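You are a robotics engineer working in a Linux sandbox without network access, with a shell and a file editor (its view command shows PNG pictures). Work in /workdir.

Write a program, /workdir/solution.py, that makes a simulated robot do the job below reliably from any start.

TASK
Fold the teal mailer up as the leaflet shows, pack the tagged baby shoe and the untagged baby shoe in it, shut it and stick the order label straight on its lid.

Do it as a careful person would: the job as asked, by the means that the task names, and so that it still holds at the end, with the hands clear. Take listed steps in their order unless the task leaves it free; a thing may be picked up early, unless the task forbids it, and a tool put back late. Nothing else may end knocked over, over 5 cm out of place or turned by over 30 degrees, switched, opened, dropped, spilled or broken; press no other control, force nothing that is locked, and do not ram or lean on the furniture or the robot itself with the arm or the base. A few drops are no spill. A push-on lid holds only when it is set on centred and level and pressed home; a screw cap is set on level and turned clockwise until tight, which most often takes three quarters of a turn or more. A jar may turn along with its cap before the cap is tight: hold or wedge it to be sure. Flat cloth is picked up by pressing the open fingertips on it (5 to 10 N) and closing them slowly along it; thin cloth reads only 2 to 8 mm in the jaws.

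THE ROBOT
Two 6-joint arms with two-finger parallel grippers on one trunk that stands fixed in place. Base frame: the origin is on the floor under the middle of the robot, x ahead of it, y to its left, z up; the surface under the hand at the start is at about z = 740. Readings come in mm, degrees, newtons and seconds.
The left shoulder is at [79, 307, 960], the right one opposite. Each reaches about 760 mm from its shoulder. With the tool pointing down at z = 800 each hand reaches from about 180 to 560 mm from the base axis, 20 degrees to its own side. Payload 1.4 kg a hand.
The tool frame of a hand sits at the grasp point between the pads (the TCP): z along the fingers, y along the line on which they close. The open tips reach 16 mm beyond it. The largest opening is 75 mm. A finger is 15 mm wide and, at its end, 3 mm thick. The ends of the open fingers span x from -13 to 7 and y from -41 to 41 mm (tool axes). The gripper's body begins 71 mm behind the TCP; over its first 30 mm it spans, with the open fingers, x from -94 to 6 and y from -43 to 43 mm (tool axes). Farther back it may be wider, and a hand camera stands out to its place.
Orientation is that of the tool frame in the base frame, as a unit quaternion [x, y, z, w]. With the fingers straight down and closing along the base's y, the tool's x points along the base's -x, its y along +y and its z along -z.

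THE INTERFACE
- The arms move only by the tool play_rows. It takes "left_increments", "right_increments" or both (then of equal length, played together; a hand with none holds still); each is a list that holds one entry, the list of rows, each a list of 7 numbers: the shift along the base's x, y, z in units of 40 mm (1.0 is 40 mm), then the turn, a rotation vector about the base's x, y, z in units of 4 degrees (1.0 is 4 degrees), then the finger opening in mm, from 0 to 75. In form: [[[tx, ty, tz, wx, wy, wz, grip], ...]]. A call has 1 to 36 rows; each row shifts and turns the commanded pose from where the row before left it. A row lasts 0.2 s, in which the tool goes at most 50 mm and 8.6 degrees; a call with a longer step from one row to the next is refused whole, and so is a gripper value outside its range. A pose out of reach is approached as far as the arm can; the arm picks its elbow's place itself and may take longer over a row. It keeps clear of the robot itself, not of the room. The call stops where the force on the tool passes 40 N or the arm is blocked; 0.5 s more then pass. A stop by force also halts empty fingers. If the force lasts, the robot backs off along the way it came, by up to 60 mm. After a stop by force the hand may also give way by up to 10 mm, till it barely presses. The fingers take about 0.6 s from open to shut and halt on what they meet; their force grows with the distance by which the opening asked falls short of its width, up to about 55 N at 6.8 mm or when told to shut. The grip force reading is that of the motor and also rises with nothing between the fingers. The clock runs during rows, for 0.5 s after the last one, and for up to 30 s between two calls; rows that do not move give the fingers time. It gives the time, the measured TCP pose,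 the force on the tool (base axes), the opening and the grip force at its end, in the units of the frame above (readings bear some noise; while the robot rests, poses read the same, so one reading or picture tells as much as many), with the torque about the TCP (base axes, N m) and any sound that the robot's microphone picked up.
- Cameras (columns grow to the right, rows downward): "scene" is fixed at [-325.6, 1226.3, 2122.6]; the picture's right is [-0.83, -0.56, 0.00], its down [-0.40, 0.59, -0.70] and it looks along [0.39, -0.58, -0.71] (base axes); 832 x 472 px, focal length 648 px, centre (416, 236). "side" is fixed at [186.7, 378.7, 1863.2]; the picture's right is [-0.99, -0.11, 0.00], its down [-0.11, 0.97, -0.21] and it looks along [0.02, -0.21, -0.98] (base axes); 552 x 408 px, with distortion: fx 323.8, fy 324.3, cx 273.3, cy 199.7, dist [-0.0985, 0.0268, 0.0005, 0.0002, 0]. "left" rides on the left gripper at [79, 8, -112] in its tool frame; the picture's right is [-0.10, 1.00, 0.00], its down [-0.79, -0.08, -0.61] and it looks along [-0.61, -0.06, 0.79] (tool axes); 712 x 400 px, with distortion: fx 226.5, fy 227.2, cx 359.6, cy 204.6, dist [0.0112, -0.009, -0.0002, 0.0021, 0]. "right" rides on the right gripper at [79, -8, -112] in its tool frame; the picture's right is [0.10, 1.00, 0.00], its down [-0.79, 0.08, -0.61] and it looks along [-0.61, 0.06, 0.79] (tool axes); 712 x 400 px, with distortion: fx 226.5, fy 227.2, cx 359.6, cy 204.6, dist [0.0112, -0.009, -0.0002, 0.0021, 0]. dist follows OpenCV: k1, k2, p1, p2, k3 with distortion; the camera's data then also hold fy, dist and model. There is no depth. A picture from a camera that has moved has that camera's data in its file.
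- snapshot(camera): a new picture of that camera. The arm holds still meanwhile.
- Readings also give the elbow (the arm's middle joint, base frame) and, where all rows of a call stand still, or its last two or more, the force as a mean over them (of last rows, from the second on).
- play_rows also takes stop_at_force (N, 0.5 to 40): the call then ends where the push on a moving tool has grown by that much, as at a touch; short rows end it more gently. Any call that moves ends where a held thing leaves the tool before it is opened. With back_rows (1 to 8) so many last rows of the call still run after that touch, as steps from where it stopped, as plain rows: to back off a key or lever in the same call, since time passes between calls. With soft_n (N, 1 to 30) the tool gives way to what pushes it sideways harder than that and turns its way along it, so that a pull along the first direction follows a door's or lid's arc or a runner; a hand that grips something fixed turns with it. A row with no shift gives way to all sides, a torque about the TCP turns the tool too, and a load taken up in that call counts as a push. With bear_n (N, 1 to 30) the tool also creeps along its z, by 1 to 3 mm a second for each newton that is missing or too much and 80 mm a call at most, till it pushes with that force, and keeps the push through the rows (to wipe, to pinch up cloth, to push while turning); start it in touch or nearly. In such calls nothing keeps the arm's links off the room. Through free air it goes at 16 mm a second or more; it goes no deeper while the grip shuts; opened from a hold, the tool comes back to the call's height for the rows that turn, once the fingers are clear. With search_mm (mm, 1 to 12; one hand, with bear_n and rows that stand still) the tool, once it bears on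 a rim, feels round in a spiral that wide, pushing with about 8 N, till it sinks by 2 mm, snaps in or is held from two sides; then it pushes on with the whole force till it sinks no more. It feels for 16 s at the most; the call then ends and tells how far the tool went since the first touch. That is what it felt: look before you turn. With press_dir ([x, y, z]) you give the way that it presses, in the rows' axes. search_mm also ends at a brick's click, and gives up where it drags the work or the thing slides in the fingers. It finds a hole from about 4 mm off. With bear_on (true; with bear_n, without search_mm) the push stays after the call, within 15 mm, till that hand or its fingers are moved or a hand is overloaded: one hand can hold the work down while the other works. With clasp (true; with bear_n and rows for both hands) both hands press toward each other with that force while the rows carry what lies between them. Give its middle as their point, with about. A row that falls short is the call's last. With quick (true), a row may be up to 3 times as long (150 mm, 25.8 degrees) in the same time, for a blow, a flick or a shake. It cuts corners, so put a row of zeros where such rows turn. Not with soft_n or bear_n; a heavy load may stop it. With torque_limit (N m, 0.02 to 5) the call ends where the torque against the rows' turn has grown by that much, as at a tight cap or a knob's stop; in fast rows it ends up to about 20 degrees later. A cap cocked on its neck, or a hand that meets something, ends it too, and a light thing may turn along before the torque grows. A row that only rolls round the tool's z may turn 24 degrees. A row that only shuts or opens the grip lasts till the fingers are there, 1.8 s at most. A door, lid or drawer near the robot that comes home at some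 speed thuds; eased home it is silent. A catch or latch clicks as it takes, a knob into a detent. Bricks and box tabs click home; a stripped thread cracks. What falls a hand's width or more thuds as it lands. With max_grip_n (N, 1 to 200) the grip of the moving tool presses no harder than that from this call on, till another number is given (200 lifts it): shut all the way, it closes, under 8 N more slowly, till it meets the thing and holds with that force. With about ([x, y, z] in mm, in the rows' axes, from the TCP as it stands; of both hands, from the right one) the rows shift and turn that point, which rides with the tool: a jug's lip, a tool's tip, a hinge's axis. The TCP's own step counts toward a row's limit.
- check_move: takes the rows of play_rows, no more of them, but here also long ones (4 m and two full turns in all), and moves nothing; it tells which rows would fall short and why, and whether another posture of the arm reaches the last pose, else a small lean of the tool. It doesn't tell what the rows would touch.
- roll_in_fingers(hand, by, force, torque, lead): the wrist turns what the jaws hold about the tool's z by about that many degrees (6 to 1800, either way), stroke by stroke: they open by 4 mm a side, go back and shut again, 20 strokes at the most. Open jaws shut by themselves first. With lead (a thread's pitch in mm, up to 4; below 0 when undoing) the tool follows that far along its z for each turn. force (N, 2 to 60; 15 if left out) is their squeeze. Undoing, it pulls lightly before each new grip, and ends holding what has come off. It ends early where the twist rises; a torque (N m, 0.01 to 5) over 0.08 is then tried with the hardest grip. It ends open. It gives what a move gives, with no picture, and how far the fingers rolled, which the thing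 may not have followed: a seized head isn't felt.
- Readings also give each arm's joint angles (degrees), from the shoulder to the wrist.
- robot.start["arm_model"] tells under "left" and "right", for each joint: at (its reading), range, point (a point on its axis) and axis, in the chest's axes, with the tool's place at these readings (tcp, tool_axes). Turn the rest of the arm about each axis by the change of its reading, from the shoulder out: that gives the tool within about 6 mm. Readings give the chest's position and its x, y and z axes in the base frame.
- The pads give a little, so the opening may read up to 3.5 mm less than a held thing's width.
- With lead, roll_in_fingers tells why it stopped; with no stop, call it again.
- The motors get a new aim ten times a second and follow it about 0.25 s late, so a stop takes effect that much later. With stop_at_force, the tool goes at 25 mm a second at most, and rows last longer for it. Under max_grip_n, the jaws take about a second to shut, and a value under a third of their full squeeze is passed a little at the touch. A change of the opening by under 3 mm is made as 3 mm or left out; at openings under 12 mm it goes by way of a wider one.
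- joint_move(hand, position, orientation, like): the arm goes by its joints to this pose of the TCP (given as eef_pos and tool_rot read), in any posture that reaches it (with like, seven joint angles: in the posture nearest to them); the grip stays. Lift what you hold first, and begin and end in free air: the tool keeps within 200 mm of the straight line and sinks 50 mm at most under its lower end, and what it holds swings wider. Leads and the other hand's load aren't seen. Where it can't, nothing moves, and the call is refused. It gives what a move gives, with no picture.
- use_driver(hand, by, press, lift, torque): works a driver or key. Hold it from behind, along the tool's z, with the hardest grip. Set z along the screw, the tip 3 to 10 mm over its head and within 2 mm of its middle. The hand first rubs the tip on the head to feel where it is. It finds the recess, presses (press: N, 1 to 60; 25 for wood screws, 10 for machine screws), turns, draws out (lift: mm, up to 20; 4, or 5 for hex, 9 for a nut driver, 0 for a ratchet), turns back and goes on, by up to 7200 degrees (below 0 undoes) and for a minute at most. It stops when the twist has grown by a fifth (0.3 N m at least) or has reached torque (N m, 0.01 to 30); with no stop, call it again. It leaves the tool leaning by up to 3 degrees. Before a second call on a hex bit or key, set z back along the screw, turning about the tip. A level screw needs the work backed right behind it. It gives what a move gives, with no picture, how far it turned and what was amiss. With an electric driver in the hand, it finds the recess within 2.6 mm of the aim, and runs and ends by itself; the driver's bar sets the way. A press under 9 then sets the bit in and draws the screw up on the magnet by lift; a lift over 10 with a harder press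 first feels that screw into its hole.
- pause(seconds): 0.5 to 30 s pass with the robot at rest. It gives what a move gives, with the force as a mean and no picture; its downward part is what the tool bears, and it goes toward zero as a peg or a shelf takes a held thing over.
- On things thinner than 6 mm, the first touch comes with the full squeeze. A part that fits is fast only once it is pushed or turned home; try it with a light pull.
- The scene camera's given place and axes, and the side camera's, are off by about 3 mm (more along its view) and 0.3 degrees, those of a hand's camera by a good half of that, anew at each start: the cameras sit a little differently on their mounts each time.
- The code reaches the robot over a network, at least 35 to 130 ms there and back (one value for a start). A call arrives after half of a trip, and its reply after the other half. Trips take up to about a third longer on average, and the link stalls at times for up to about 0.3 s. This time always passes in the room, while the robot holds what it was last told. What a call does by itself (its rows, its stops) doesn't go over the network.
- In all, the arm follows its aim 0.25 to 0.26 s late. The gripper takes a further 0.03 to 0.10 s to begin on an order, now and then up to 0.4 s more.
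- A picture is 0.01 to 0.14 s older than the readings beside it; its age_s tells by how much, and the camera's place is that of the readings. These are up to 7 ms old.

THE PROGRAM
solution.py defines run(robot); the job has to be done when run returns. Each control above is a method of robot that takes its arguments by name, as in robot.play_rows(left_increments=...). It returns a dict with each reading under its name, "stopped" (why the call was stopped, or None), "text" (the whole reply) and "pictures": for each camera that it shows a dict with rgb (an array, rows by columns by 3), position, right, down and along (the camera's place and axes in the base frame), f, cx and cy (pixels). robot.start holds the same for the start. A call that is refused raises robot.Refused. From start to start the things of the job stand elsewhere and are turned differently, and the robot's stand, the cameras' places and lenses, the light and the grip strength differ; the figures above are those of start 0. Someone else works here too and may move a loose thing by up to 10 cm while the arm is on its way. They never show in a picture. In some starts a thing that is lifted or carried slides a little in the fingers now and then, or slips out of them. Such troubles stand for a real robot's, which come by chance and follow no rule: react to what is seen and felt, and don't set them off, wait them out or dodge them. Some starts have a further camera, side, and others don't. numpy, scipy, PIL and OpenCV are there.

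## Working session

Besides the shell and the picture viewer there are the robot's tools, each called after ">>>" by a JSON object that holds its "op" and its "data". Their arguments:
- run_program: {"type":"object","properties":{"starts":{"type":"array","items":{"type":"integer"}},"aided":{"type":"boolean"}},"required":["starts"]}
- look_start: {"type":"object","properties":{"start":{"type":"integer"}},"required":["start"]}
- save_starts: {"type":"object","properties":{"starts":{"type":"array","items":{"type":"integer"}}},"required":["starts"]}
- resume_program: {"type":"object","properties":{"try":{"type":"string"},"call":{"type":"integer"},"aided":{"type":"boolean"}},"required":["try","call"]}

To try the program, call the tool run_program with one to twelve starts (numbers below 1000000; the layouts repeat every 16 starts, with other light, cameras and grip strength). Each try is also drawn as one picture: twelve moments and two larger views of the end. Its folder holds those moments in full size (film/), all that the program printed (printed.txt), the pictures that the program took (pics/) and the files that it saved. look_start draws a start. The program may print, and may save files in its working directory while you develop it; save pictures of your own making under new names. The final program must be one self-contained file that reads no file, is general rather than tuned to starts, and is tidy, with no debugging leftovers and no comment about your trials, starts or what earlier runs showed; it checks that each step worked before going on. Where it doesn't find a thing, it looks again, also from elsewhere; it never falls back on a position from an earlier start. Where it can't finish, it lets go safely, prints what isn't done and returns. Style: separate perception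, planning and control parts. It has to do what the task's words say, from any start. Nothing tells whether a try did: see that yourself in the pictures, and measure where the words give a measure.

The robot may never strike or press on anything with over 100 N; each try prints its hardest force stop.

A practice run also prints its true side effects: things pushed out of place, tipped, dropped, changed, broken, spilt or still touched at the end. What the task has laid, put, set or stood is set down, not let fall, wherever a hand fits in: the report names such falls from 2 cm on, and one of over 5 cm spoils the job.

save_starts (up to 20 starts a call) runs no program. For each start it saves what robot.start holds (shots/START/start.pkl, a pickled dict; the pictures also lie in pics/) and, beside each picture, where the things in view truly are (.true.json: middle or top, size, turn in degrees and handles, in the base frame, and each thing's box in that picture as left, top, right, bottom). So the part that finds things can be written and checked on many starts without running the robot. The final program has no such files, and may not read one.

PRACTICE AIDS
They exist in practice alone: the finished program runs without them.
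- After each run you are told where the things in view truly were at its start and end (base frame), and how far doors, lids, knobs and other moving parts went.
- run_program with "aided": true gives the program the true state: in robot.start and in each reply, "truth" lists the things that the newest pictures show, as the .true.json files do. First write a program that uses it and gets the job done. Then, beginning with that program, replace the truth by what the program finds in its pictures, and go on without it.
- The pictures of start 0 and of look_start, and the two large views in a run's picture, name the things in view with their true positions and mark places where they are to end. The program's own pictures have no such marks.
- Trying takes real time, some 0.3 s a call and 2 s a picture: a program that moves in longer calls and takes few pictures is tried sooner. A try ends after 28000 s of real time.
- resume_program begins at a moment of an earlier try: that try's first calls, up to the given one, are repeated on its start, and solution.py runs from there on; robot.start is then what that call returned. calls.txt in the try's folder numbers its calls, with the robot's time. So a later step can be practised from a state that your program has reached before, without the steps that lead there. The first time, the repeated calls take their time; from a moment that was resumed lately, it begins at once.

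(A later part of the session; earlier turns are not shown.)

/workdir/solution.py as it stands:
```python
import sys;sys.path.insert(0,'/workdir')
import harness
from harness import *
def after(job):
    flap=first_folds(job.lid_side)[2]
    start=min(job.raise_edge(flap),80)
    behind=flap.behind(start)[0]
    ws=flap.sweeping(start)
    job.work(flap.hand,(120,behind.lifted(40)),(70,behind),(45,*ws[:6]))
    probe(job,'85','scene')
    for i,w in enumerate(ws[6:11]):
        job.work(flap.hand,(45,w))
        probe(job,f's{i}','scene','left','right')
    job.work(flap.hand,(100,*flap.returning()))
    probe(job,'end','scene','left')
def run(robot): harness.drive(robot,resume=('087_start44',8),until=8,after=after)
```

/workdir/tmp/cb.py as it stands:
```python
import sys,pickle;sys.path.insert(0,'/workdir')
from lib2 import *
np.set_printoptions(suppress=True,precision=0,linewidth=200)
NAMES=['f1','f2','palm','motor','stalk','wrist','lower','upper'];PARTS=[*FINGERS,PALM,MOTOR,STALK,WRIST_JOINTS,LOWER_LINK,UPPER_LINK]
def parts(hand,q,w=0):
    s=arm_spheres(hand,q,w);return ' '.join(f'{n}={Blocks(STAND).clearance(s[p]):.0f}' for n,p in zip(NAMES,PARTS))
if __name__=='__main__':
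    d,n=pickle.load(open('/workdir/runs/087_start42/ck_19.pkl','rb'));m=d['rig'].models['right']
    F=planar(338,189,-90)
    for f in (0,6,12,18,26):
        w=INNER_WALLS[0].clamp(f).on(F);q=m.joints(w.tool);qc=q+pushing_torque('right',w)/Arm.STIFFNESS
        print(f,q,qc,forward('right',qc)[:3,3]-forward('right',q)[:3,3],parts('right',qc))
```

```bash
cd /workdir && cat src/b_mailer.py; cat tmp/st.py; cat dryall.sh; nproc
```

```text
# =============================================================================
# The things
# =============================================================================

# The mailer's frame lies at the middle of its base, x to its right, y toward the lid.
CARD = 1.7
WALL_Y, WALL_H = 62.0, 58.1
SIDE_X, TOP_X, INNER_X, INNER_END = 85.9, 143.9, 148.6, 205.5
EAR_X, EAR_END = 83.3, 140.8
LID_Y, TUCK_Y, TUCK_END = 120.1, 241.8, 294.8
WING_X, WING_END = 77.4, 127.5

_FRONT = [(0, -108.8), (4.5, -109.7), (8.2, -112.2), (10.6, -115.8), (11.5, -120.1), (EAR_X, -120.1)]
_EAR = [(EAR_X, 118.9), (117, 116.4), (EAR_END, 103.1), (EAR_END, 64.0)]
_INNER = [(INNER_X, -59.7), (INNER_END, -56.9), (INNER_END, 56.9), (INNER_X, 59.7)]
_WING = [(80, 121.5), (95.6, 129.5), (107.6, 141.3), (118.9, 158.1), (WING_END, 175.3), (WING_END, 220),
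         (WING_X, 237.8)]
_TUCK = [(73.4, TUCK_Y), (73.4, 273), (71, 283), (64.4, 290.9), (53, TUCK_END), (0, TUCK_END)]


def mirrored(half):
    """A symmetric outline from its right half, counter-clockwise."""
    half = np.array(half, float)
    return np.vstack([half, (half * (-1, 1))[::-1][half[::-1, 0] > 0]])


BLANK_OUTLINE = mirrored(_FRONT + [(x, -y) for x, y in _EAR] + [(TOP_X, -WALL_Y)] + _INNER + [(TOP_X, WALL_Y)]
                         + _EAR[::-1] + _WING + _TUCK)


def _panels():
    """Name -> (parent, a point on the crease, the way the flat panel runs from it, corners)."""
    panels = {
        "base": (None, (0, 0), (0, 0), mirrored([(SIDE_X, -WALL_Y), (SIDE_X, WALL_Y)])),
        "front": ("base", (0, -WALL_Y), (0, -1), mirrored(_FRONT + [(EAR_X, -WALL_Y)])),
        "back": ("base", (0, WALL_Y), (0, 1), mirrored([(EAR_X, WALL_Y), (EAR_X, LID_Y)])),
        "lid": ("back", (0, LID_Y), (0, 1), mirrored([(WING_X, LID_Y), (WING_X, TUCK_Y)])),
        "tuck": ("lid", (0, TUCK_Y), (0, 1), mirrored(_TUCK))}
    ear = np.array(_EAR + [(EAR_X, 64.0)])
    halves = {
        "front ear": ("front", EAR_X, (ear * (1, -1))),
        "back ear": ("back", EAR_X, ear[::-1]),
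        "outer": ("base", SIDE_X, [(SIDE_X, -WALL_Y), (TOP_X, -WALL_Y), (TOP_X, WALL_Y), (SIDE_X, WALL_Y)]),
        "top": ("outer", TOP_X, [(TOP_X, -60.0), (INNER_X, -59.7), (INNER_X, 59.7), (TOP_X, 60.0)]),
        "inner": ("top", INNER_X, _INNER),
        "wing": ("lid", WING_X, [(WING_X, 121.5)] + _WING)}
    for hand in HANDS:
        sign = -SIDE[hand]
        for name, (parent, x, corners) in halves.items():
            parent = parent if parent in panels else f"{hand} {parent}"
            panels[f"{hand} {name}"] = (parent, (sign * x, 0), (sign, 0), (np.array(corners) * (sign, 1))[::sign])
    return panels


PANELS = _panels()
PANEL_CORNERS = [raised(panel[3], CARD / 2) for panel in PANELS.values()]


class Mailer:
    """Where the mailer lies and how far each of its creases is folded."""

    def __init__(self, frame, folds=None):
        self.frame = frame
        self.folds = dict.fromkeys(PANELS, 0.0) | (folds or {})

    def with_folds(self, folds):
        return Mailer(self.frame, self.folds | folds)

    def frames(self):
        """For each panel the pose that takes its place in the flat blank to the room."""
        frames = {None: self.frame}
        for name, (parent, crease, run, _) in PANELS.items():
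            frames[name] = frames[parent] @ turn((run[1], -run[0], 0), self.folds[name], (*crease, CARD / 2))
        return np.array([frames[name] for name in PANELS])

    def polygons(self):
        return [apply(frame, corners) for frame, corners in zip(self.frames(), PANEL_CORNERS)]

    def boxes(self):
        return [(frame, corners.min(0) - Z, corners.max(0) + Z) for frame, corners in zip(self.frames(), PANEL_CORNERS)]

    def moved_to(self, frame):
        return Mailer(frame, self.folds)


SHOE_LENGTH, SHOE_WIDTH, SHOE_HEIGHT = 111.0, 41.0, 41.0

# The label's frame lies at its middle, y along its long side, away from the end that overhangs the feeder.
LABEL_WIDTH, LABEL_LENGTH, LABEL_ON_LID = 60.0, 85.0, (19.0, 0.0)
FEEDER_HEIGHT = 75.0
FEEDER_TOP = rectangle(-60, 60, -18, 100)
LEAFLET_LEAN = 25.0


def shoe_box(frame):
    half = np.array([SHOE_LENGTH, SHOE_WIDTH]) / 2
    return frame, (*-half, 0), (*half, SHOE_HEIGHT)


class Room:
    """What stands on the table, and where the table ends; until that is seen, anything may stand anywhere."""

    def __init__(self, outline=None, leaflet_foot=640.0, label=None, shoes=()):
        self.outline, self.leaflet_foot, self.label, self.shoes = outline, leaflet_foot, label, list(shoes)

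    def support(self, point):
        """How far a point lies inside the table's edge."""
        return cv2.pointPolygonTest(self.outline, (float(point[0]), float(point[1])), True)

    def fixtures(self):
        leaflet = (shift(self.leaflet_foot, 0, TABLE_Z) @ turn(Y, LEAFLET_LEAN), (0, -900, -50), (300, 900, 380))
        if self.label is None:
            return [leaflet, (shift(z=TABLE_Z), (0, -2000, 0), (2000, 2000, FEEDER_HEIGHT + 20))]
        return [leaflet, (self.label, (*FEEDER_TOP[0], -FEEDER_HEIGHT), (*FEEDER_TOP[2], 0)),
                (self.label, (-LABEL_WIDTH / 2, -LABEL_LENGTH / 2, -2), (LABEL_WIDTH / 2, 0, 3))]

    def shoe_boxes(self, without=None):
        return [shoe_box(frame) for frame in self.shoes if frame is not without]
import sys,pickle;sys.path.insert(0,'/workdir');sys.path.insert(0,'/workdir/tmp')
from lib2 import *
from cb import NAMES,PARTS
np.set_printoptions(suppress=True,precision=0,linewidth=200)
def load(run,ck):
    return pickle.load(open(f'/workdir/runs/{run}/ck_{ck}.pkl','rb'))[0]
def explain(d,move,F):
    models=d['rig'].models;room=d['room'];out=[]
    for hand,way in move.ways():
        m=models[hand];w=way.on(F);q=m.joints(w.tool);s=m.spheres(q,w.opening)
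        fx=min((Blocks([b]).clearance(s[p]),n,i) for n,p in zip(NAMES[:-1],PARTS) for i,b in enumerate(room.fixtures()));st=min((Blocks(STAND).clearance(s[p]),n) for n,p in zip(NAMES[:-1],PARTS))
        c=strain(m,w,Blocks(room.fixtures()+STAND))
        if c>1: out.append(f'   {hand[0]} c={c:.0f} q={q} mg={joint_margin(q):.0f} fix={fx[0]:.0f}{fx[1]}{fx[2]} stand={st[0]:.0f}{st[1]} own={own_gap(s):.0f}')
    rim=Blocks(room.fixtures()+STAND).distance(apply(F,rim_of(d['mailer']))).min()
    print(f'({F[0,3]:.0f},{F[1,3]:.0f},{heading(F):.0f}) rim {rim:.0f}',*out,sep='\n')
if __name__=='__main__':
    d=load('087_start42',12);print(d['room'].leaflet_foot,d['room'].outline[:,0].min())
    for F in planar(320,80,-83),planar(380,180,-85),planar(380,130,-60),planar(380,200,-110): explain(d,EARS[1],F)
#!/bin/bash
cd /workdir; export OMP_NUM_THREADS=1
a=${1:-"0 1 2 3 4 5 6 7"}; b=${2:-"8 9 10 11 12 13 14 15"}
timeout 570 python3 dry2.py $a > tmp/d1.txt 2>&1 & timeout 570 python3 dry2.py $b > tmp/d2.txt 2>&1; wait; cat tmp/d1.txt tmp/d2.txt | grep -v "^ *$" | grep -v "room front" | cut -c1-700
2
```

```bash
cd /workdir && sed -n 470,520p src/c_perception.py; cat dry2.py | head -150
```

```text
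    return ~(behind & (panel_at(crossing) == np.arange(len(frames))[:, None])).any(0)


class MailerView:
    """One picture, prepared for comparing it with models of the mailer."""

    SHRINK, DIRECTIONS, EDGE_WORTH = 3, 6, 5.0

    def __init__(self, picture):
        self.picture = picture
        colours = picture.colours()
        teal = is_teal(*colours).astype(np.float32)
        self.tealness = tealness(picture)
        self.shade = np.log(colours[0] + 8)
        self.area = self.shrunk(mailer_evidence(*colours) * ~picture.hidden) * self.SHRINK**2
        self.teal = float((teal * ~picture.hidden).sum())
        features = cv2.GaussianBlur(np.dstack([self.shade * 16, teal * 6]), (0, 0), 1.2)
        du, dv = (cv2.Sobel(features, cv2.CV_32F, *order, scale=1 / 8) for order in ((1, 0), (0, 1)))
        near_teal = cv2.dilate(teal, np.ones((5, 5), np.uint8))
        self.edges = []
        for angle in np.arange(self.DIRECTIONS) * 180 / self.DIRECTIONS:
            across, along = (np.abs(du * cosd(a) + dv * sind(a)).max(2) for a in (angle, angle + 90))
            strength = cv2.dilate(ramp(across - along, 0.1, 0.7) * near_teal, np.ones((5, 5), np.uint8))
            self.edges.append(cv2.blur(strength, (5, 5)))
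        self.edges = np.array(self.edges)

    def shrunk(self, image):
        rows, columns = (size // self.SHRINK for size in image.shape)
        return cv2.resize(image[:rows * self.SHRINK, :columns * self.SHRINK].astype(np.float32), (columns, rows),
                          interpolation=cv2.INTER_AREA)

    def rims(self, frames):
        """The rim points that should show as edges: number, place on the panel, pixel, normal and scale."""
        eye = self.picture.pose[:3, 3]
        rotations, origins = frames[RIM_PANEL, :3, :3], frames[RIM_PANEL, :3, 3]
        local = RIM_POINTS + CARD * Z * (((eye - origins) * rotations[:, :, 2]).sum(1) > 0)[:, None]
        points, normals, tangents = (np.einsum("nij,nj->ni", rotations, v)
                                     for v in (local, RIM_NORMALS, np.cross(Z, RIM_NORMALS)))
        points += origins
        pixels, across = edge_normals(self.picture, None, points, normals, tangents)
        neighbours = frames[np.minimum(RIM_NEIGHBOUR, len(frames) - 1), :3, 2]
        smooth = (RIM_NEIGHBOUR < len(frames)) & ((neighbours * rotations[:, :, 2]).sum(1) > cosd(25))
        shown = np.flatnonzero(~smooth & self.picture.shows(pixels))
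        shown = shown[in_plain_sight(frames, eye, points[shown])]
        scale = np.linalg.norm(self.picture.project(points[shown] + tangents[shown]) - pixels[shown], axis=1)
        return shown, local[shown], pixels[shown], across[shown], scale

    def covered(self, polygons):
        """Teal that a model covers, less what it covers wrongly, in pixels."""
        return self.area[self.picture.silhouette(polygons, self.SHRINK) > 0].sum()

"""kinematic dry run of lib2 with truth for perception: python3 dry2.py layouts..."""
import sys,os,time,pickle,traceback
sys.path.insert(0,'/workdir')
import lib2
from lib2 import *
from util import load,truth
np.set_printoptions(suppress=True,precision=1,linewidth=200)
POSES=pickle.load(open('/workdir/tmp/poses.pkl','rb'))
class Fake:
    Refused=RuntimeError
    def __init__(s,n):
        s.start=load(n);s.r={k:v for k,v in s.start.items() if k.startswith(('left_','right_'))};s.t=0;s.calls=0;s.shots=0
    def reply(s): return dict(s.r,stopped=None,text='',clock=s.t,pictures=s.start['pictures'])
    def snapshot(s,camera): s.shots+=1;return s.reply()
    def play_rows(s,**k):
        s.calls+=1;n=0
        for h in HANDS:
            rows=k.get(h+'_increments',[[]])[0];n=max(n,len(rows))
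            for row in rows: assert np.linalg.norm(row[:3])*40<=50 and np.linalg.norm(row[3:6])*4<=8.6,('row too long',row)
        s.t+=.2*n+.6
        for h in HANDS:
            a=s.rig[h];T=forward(h,a.aim);s.r[h+'_eef_pos']=T[:3,3];s.r[h+'_tool_rot']=Rotation.from_matrix(T[:3,:3]).as_quat();s.r[h+'_width']=a.opening
        return s.reply()
def fmt(F): return f'({F[0,3]:.0f},{F[1,3]:.0f},{heading(F):.0f})'
play=Rig.play
def checked(s,tracks,**o):
    job=G['job'];st=[f for f in traceback.extract_stack() if f.filename.endswith('lib2.py')]
    names=[f.name for f in st];trav='travel' in names or 'rest' in names
    tag=G['step']+':'+next((f'{f.name}{f.lineno}' for f in st[::-1] if f.name not in('play','move','go','work','travel','rest','approach','grip','settle','bear_down')),'')
    fix=Blocks(job.room.fixtures()+job.room.shoe_boxes()) if job.room.label is not None else None
    card=Blocks(job.mailer.boxes()) if job.mailer else None
    wings=Blocks([b for n,b in zip(PANELS,job.mailer.boxes()) if 'wing' in n]) if job.mailer and min(job.mailer.folds[h+' wing'] for h in HANDS)>60 and job.mailer.folds['lid']<30 else None
    N=len(next(iter(tracks.values())))
    for i in range(N):
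        Sp={};v={}
        for h in HANDS:
            q,w,tq=tracks[h][i] if h in tracks else (s[h].aim,s[h].opening,s[h].torque)
            Sp[h]=s[h].model.spheres(q,w)
            if h in tracks:
                v['own'+h[0]]=(own_gap(Sp[h]),10);v['mg'+h[0]]=(joint_margin(q+tq/Arm.STIFFNESS),2);v['tab'+h[0]]=((Sp[h][48:,2]-Sp[h][48:,3]).min()-740,5);v['trunk'+h[0]]=(Blocks(STAND).clearance(Sp[h][:-4]),10)
                if fix and 'pick_' not in ' '.join(names) : v['fix'+h[0]]=(fix.clearance(Sp[h]),6)
                if card and trav and 0<i<N-1: v['card'+h[0]]=(card.clearance(Sp[h]),-7.5)
                if wings and G['step'] not in('fold the back wall','shut the lid'): v['wing'+h[0]]=(wings.clearance(Sp[h]),6)
        v['hh']=(clearance(*Sp.values()),4)
        for k,(x,lim) in v.items():
            if x<lim: W[tag,k]=min(W.get((tag,k),1e9),x)
    return play(s,tracks,**o)
Rig.play=checked
G={}
_reach=ArmModel.reach
def reach(s,tool):
    q=_reach(s,tool);g=gap(tool,s.tool_at(q))
    if g[0]+g[1]>6:
        st=[f for f in traceback.extract_stack() if f.filename.endswith('lib2.py')]
        if 'plan_travel' not in [f.name for f in st]:
            G['bad']=(s.joints(tool).round(),apply(tool,TIP).round());k=(G['step']+':'+next(f'{f.name}{f.lineno}' for f in st[::-1] if f.name not in('play','move','go','work')),'lean'+s.hand[0]);W[k]=max(W.get(k,0),g[0]+g[1])
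    return q
ArmModel.reach=reach
def look(s,*hands,doubtful=None):
    G['robot'].shots+=len(hands);return 0.
Worker.look=look
Job.pinch=lambda s,hand,what:s.rig.grip(hand,0)
Job.holds_shoe=lambda s,h:True
lib2.find_shoe_near=lambda p,e,o:e
lib2.shoe_lies_at=lambda p,s:True
lib2.find_label=lambda p,g,*a:None if G['step']=='take the label' and G['job'].loads else g
_ls=Job.lock_side
def find_mailer(s): c,y=POSES[G['n']];s.mailer=Mailer(planar(c[0],c[1],y))
def calibrate(s,heights,count):
    s.rest('right')
    for hand in HANDS:
        s.rest(OTHER[hand])
        ways=calibration_ways(s.rig.models[hand],s.rig.develop(hand,s.rig.robot.start),s.mailer.frame,s.obstacles(),heights,count,s.rig[hand].aim)
        if len(ways)<count: print('   few calib ways',hand,len(ways))
        for way in ways: s.travel(hand,way);s.rig.snapshot(hand)
def survey(s):
    for hand in HANDS[::-1]:
        for way in (outward_way(hand),rest_way(hand)): s.travel(hand,way)
    T=truth(G['n']);pics=[s.rig.develop(c,s.rig.robot.start) for c in ('scene','side') if c in s.rig.robot.start['pictures']]
    outline,foot=find_table(pics);foot=outline[:,0].min()+492;t=T['order label']
    lab=shift(*t['centre'])@turn(Z,t['yaw'])
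    s.room=Room(outline,foot,lab,[planar(*t['centre'][:2],t['yaw']) for n,t in T.items() if 'shoe' in n])
    print('   room front',outline[:,0].min(),'foot',foot,'label',fmt(lab),'shoes',*map(fmt,s.room.shoes))
_work=Worker.work
def work(s,hand,*legs,**o):
    if G['step'].startswith('lock') and o.get('max_grip_n')==200: s.rig.clicks+=2
    return _work(s,hand,*legs,**o)
Worker.work=work
_slide=Job.slide
def slide(s,route): k=plan_stroke(route,s.room,s.rig.models);_slide(s,route);G['moves'].append('slide'+fmt(s.mailer.frame)+str([tuple(map(int,v[:2])) for v in k.spots.values()]).replace(' ',''))
Job.slide=slide
_carry=Job.carry
def carry(s,route): _carry(s,route);G['moves'].append('carry'+fmt(s.mailer.frame))
Job.carry=carry
_put=Job.put_shoe
def put(s,grip,spot,*a): _put(s,grip,spot,*a);G['moves'].append(f'shoe-{grip.hand[0]}{grip.awkwardness:.0f}'+fmt(spot))
Job.put_shoe=put
SUB={'find_mailer':find_mailer,'calibrate':calibrate,'survey_room':survey}
for n in map(int,sys.argv[1:]):
    F=Fake(n);job=Job(F);F.rig=job.rig;W={};G.update(n=n,job=job,robot=F,moves=[]);t0=time.process_time();slow=[];seen=set()
    print('LAYOUT',n)
    for name,f,*args in Job.STEPS:
        if os.environ.get('UNTIL','$') in name: break
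        G['step']=name;t=time.process_time()
        try: SUB.get(f.__name__,f)(job,*args)
        except Failed as e:
            print('   FAILED',name,e,G.get('bad'),[f'{x.name}:{x.lineno}' for x in traceback.extract_tb(e.__traceback__)][1:]);break
        if 'choose' in name: new=[v for v in job.stances.values() if id(v) not in seen and not seen.add(id(v))];G['moves']+=[f'STANCE{fmt(v.frame)}={v.least:.0f}' for v in new]
        if time.process_time()-t>4: slow.append(f'{name}:{time.process_time()-t:.0f}')
    print('  ',*G['moves'],job.lid_side,job.label_grip and (job.lid.hand,job.label_grip.skew,job.label_grip.camera_side))
    print('   sim',round(F.t),'calls',F.calls,'shots',F.shots,'cpu',round(time.process_time()-t0),slow)
    print('  ','; '.join(f'{l} {k}={v:.0f}' for (l,k),v in W.items()),flush=True)
```

```bash
cd /workdir && python3 tmp/cb.py; cat tmp/st2.py | head -40; grep -n -i "reach\|Trouble\|GAVE" runs/087_start42/log.txt runs/087_start45/log.txt | cut -c1-330; grep -n -i "body" runs/087_start4[25]/calls.txt | cut -c1-400 | head
```

```text
0 [ 59.  53.  72.  43. 101.  60.] [ 60.  53.  72.  41. 100.  60.] [1. 8. 3.] f1=128 f2=128 palm=119 motor=128 stalk=11 wrist=144 lower=156 upper=17
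6 [ 59.  53.  72.  43. 101.  60.] [ 60.  55.  73.  42. 101.  60.] [ -6.  -3. -18.] f1=126 f2=125 palm=114 motor=121 stalk=7 wrist=131 lower=143 upper=17
12 [ 59.  53.  72.  43. 101.  60.] [ 60.  57.  74.  42. 101.  61.] [-12. -16. -39.] f1=126 f2=126 palm=112 motor=114 stalk=3 wrist=119 lower=131 upper=17
18 [ 59.  53.  72.  43. 101.  60.] [ 60.  59.  75.  42. 101.  61.] [-20. -28. -58.] f1=129 f2=128 palm=111 motor=109 stalk=7 wrist=109 lower=121 upper=17
26 [ 59.  53.  72.  43. 101.  60.] [ 60.  61.  76.  42. 101.  61.] [-28. -44. -79.] f1=135 f2=133 palm=112 motor=105 stalk=19 wrist=99 lower=111 upper=17
import sys;sys.path.insert(0,'/workdir/tmp')
from st import *
import lib2
def broad(d,moves,yaws=range(-150,-19,15)):
    S=Stance.__new__(Stance);Stance.search=lambda s:planar(400,0,-90);S.__init__(moves,d['mailer'],-90,d['room'],d['rig'].models)
    for yaw in yaws:
        S.yaw=yaw;best=(np.inf,None)
        for x in range(300,501,20):
            for y in range(-200,301,25):
                c=S.cost(planar(x,y,yaw),best[0])
                if c<best[0]: best=(c,(x,y))
        print(f'{yaw}:{best[0]:.0f}{best[1]}',end=' ')
    print()
if __name__=='__main__':
  for run in '087_start42','087_start45','087_start41','087_start32':
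    d=load(run,12);print(run);broad(d,[EARS[1]])
runs/087_start42/log.txt:13:>> Trouble trying to lay the blank ready: the shoe has slipped out.
runs/087_start42/log.txt:38:>> Trouble trying to fold the second lid wing: the edge slips off the finger.
runs/087_start42/log.txt:101:>> Trouble trying to fold the right back ear: the mailer will not go where the hands can work on it.
runs/087_start42/log.txt:126:>> Trouble trying to fold the right back ear: the mailer will not go where the hands can work on it.
runs/087_start42/log.txt:174:  ! 588 None ["right hand out of reach, approached as far as the arm can: row 7 (row 7: the arm would meet the robot's body; short by 14.0 mm and 2.0 degrees)"] [1.5, -0.8, 6.6] [0.9, 0.6, 14.3] lock_side:2577
runs/087_start42/log.txt:175:>> Trouble trying to lock the right side: a move was cut short (out of reach).
runs/087_start42/log.txt:177:>> Trouble trying to lock the right side: the mailer was not where it had been.
runs/087_start42/log.txt:185:  ! 631 None ["right hand out of reach, approached as far as the arm can: row 6 (row 6: the arm would meet the robot's body; short by 6.0 mm and 1.0 degrees)"] [0.1, 0.4, 0.2] [-1.3, -0.5, 12.2] lock_side:2577
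runs/087_start42/log.txt:186:>> Trouble trying to lock the right side: a move was cut short (out of reach).
runs/087_start42/log.txt:187:  ! 632 None ["right hand out of reach, approached as far as the arm can: row 1 (row 1: the arm can't take that pose from this posture; short by 0.0 mm and 8.0 degrees)"] [-0.2, 0.5, 0.3] [0.6, 0.1, 0.5] let_go:2641/let_go:2290
runs/087_start42/log.txt:188:>> The right hand could not withdraw: a move was cut short (out of reach).
runs/087_start42/log.txt:189:  ! 634 None ["right hand out of reach, approached as far as the arm can: row 1 (row 1: the arm would meet the robot's body; short by 29.0 mm and 0.0 degrees)"] [0.0, 0.2, 1.5] [0.7, 0.9, 10.0] let_go:2641/let_go:2292/rest:2251/travel:2241/rest:2251/travel:2228/rest:2251/travel:2244
runs/087_start42/log.txt:190:>> The left hand could not withdraw: a move was cut short (out of reach).
runs/087_start42/log.txt:192:GAVE UP
runs/087_start45/log.txt:65:  ! 261 None ["left hand out of reach, approached as far as the arm can: row 1 (row 1: the arm would meet the robot's body; short by 7.0 mm and 0.0 degrees)"] [0.3, 0.5, 0.6] [0.8, 0.0, 0.1] fold_ear:2515/take_stance:2423/carry:2453
runs/087_start45/log.txt:66:>> Trouble trying to fold the right back ear: a move was cut short (out of reach).
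runs/087_start45/log.txt:68:  ! 270 None ["left hand out of reach, approached as far as the arm can: row 3 (row 3: the arm would meet the robot's body; short by 3.0 mm and 0.0 degrees)"] [-0.4, 0.5, 1.2] [1.4, 0.4, 0.9] fold_ear:2515/take_stance:2423/carry:2451
runs/087_start45/log.txt:69:>> Trouble trying to fold the right back ear: a move was cut short (out of reach).
runs/087_start45/log.txt:70:  ! 277 None ["left hand out of reach, approached as far as the arm can: row 13 (row 13: the arm would meet the robot's body; short by 10.0 mm and 2.0 degrees)"] [0.3, -0.7, -0.1] [-0.3, -1.1, 1.1] fold_ear:2515/take_stance:2423/carry:2450/approach:2270/travel:2244
runs/087_start45/log.txt:71:>> Trouble trying to fold the right back ear: a move was cut short (out of reach).
runs/087_start45/log.txt:72:GAVE UP
```

```bash
cd /workdir && ls -t tmp/*.py | head -12; ls runs | tail -20
```

```text
tmp/w44.py
tmp/c32.py
tmp/cm3.py
tmp/cm2.py
tmp/cm.py
tmp/st2.py
tmp/st.py
tmp/cb.py
tmp/hh3.py
tmp/hh2.py
tmp/hh.py
tmp/lv3.py
086_start0
086_start13
086_start16
086_start2
086_start4
086_start9
087_start32
087_start33
087_start34
087_start35
087_start36
087_start37
087_start40
087_start41
087_start42
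087_start44
087_start45
087_start46
088_start1
089_start44
```

```bash
cd /workdir && cat tmp/cm3.py; python3 tmp/cm3.py 2>&1 | tail -30; cat tmp/cm2.py | head -40; cat runs/088_start1/solution.py | head -60
```

```text
import sys,pickle,re;sys.path.insert(0,'/workdir');sys.path.insert(0,'/workdir/tmp')
from lib2 import *
from cb import NAMES,PARTS
np.set_printoptions(suppress=True,precision=0,linewidth=200)
res=pickle.load(open('runs/088_start1/res.pkl','rb'));D=[]
for kind,h,P,n,t in res:
    if kind!='body': continue
    m=re.search(r'row (\d+): (.*?);',t)
    if m and 'shoulder' in m.group(2): continue
    rows=[int(x) for x in re.search(r'short: row ([\d, ]+)',t).group(1).replace(',',' ').split()] if m else []
    rows=[r for r in rows if r>n]
    k=rows[0]-n-1 if rows else len(P)-1
    if k==0: continue
    T=shift(2*bool(rows))@P[k];D.append((bool(rows),T,arm_spheres('right',inverse('right',T),0)))
def cl(x):
    B=Blocks([(np.eye(4),(-400,-440,x[0]),(155,440,x[1]))])
    return np.array([[B.clearance(s[PALM])-x[2],B.clearance(s[MOTOR])-x[3],B.clearance(s[WRIST_JOINTS])-x[4],B.clearance(carried(T,np.array([[x[5],x[6],x[7],x[8]]])))] for _,T,s in D])
hit=np.array([d[0] for d in D])
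def r(x): c=cl(x).min(1);return np.where(hit,c,np.minimum(c,0))
for z0 in ([850,895,20,5,0,90,0,-140,30],[830,895,20,5,0,88,0,-124,24]):
    f=least_squares(r,np.array(z0,float),loss='soft_l1',f_scale=3,diff_step=1e-2);print(f.x,np.sort(r(f.x))[[0,1,2,3,5,10,-10,-5,-4,-3,-2,-1]],np.bincount(cl(f.x).argmin(1)[hit]))
[ 823.  890.   21.   -2.  -12.   98.  -10. -156.    9.] [-18. -10. -10.  -9.  -8.  -7.   7.   8.  10.  11.  11.  11.] [43  0  3 36]
[ 823.  890.   21.   -1.  -12.   98.  -10. -156.    9.] [-18. -10. -10.  -9.  -8.  -7.   7.   8.  10.  11.  11.  11.] [43  0  3 36]
import sys,pickle,re;sys.path.insert(0,'/workdir');sys.path.insert(0,'/workdir/tmp')
from lib2 import *
from cb import NAMES,PARTS
np.set_printoptions(suppress=True,precision=0,linewidth=200)
res=pickle.load(open('runs/088_start1/res.pkl','rb'));out=[]
for kind,h,P,n,t in res:
    if kind!='body': continue
    m=re.search(r'row (\d+): (.*?);',t)
    rows=[int(x) for x in re.search(r'short: row ([\d, ]+)',t).group(1).replace(',',' ').split()] if m else []
    rows=[r for r in rows if r>n]
    k=rows[0]-n-1 if rows else len(P)-1
    T=P[k];s=arm_spheres('right',inverse('right',T),0)
    # direction to the plate in tool frame and nearest plate point to palm centre
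    c=apply(T,(-44,0,-100));p=np.clip(c,(-400,-440,850),(155,440,895));loc=apply(invert(T),p)
    out.append((bool(rows),k,[round(Blocks(STAND).clearance(s[p])) for p in PARTS[2:7]],loc,round(np.linalg.norm(p-c)),m and m.group(2)[-12:],round(T[2,3])))
for o in sorted(out,key=lambda o:(o[0],np.arctan2(o[3][1],o[3][0]+44))): print(*o)
import sys;sys.path.insert(0,'/workdir')
import harness,pickle
from harness import *
def rows_through(start,poses,w):
    out=[];c=start
    for p in poses:
        out.append([float(v) for v in (*((p[:3,3]-c[:3,3])/40),*(spin_vector(p[:3,:3]@c[:3,:3].T)/4),w)]);c=p
    return out
def run(robot):
    job=Job(robot);rig=job.rig;rng=np.random.default_rng(1);res=[]
    for h in HANDS: rig.move([(150,{h:[rest_way(h)]})])
    n=0
    while n<110:
        h='right';R=Bench(h).way(attitude(rng.uniform(-10,60),rng.uniform(-15,25),rng.uniform(-90,110)),TIP,(0,0,0),0).on(planar(0,0,-90)).tool[:3,:3]
        y,z=rng.uniform(-330,120),rng.choice([690,740,760,790,830,880])
        xs=np.arange(420,150,-4.);P=[place(R,TIP,(x,y,z)) for x in xs];Q=[inverse(h,p) for p in P]
        cl=np.array([Blocks(STAND).clearance(arm_spheres(h,q,0)[BELOW_ELBOW]) for q in Q])
        if cl.min()>-5: continue
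        k=int(np.argmax(cl<45));P,Q=P[k:k+22],Q[k:k+22]
        if k==0 or min(joint_margin(q) for q in Q)<4 or min(own_gap(arm_spheres(h,q,0)) for q in Q)<25: continue
        pre=[blend(rig[h].command,shift(60,0,60)@P[0],t) for t in np.linspace(0,1,9)[1:]]
        r=robot.check_move(right_increments=[rows_through(rig[h].command,pre+P,0)]);n+=1
        res.append(('body',h,P,len(pre),r['text']))
    for case in range(4):
        w=[Press(Bench('left'),attitude(55,-20,60),(-19,15),0,61),Press(Bench('left'),attitude(25),(60,-20),0,61),Press(Bench('left'),attitude(30,0,90),(25,-5),0,61),Press(Bench('left'),attitude(10,10,-40),(25,-5),0,61)][case].hover.on(planar(400,0,-90))
        rig.move([(150,{'left':[w.lifted(60),w]})]);rig.settle('left')
        other=arm_spheres('left',rig['left'].posture()[0],0);n=0
        while n<25:
            h='right';R=Bench(h).way(attitude(rng.uniform(0,60),rng.uniform(-15,45),rng.uniform(-90,110)),TIP,(0,0,0),0).on(planar(0,0,-90)).tool[:3,:3]
            x,z=rng.uniform(330,480),rng.choice([790,830,880,930])
            P=[place(R,TIP,(x,y,z)) for y in np.arange(-260,150,4.)];Q=[inverse(h,p) for p in P]
            cl=np.array([clearance(arm_spheres(h,q,0),other) for q in Q])
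            if cl.min()>-10: continue
            k=int(np.argmax(cl<45));P,Q=P[k:k+24],Q[k:k+24]
            if k==0 or min(joint_margin(q) for q in Q)<4 or min(min(own_gap(s),Blocks(STAND).clearance(s[BELOW_ELBOW])) for s in (arm_spheres(h,q,0) for q in Q))<30: continue
            pre=[blend(rig[h].command,shift(0,-60,30)@P[0],t) for t in np.linspace(0,1,9)[1:]]
            r=robot.check_move(right_increments=[rows_through(rig[h].command,pre+P,0)]);n+=1
            res.append(('arm',rig['left'].posture()[0],P,len(pre),r['text']))
    pickle.dump(res,open('res.pkl','wb'));print(res[0][-1][:600])
```

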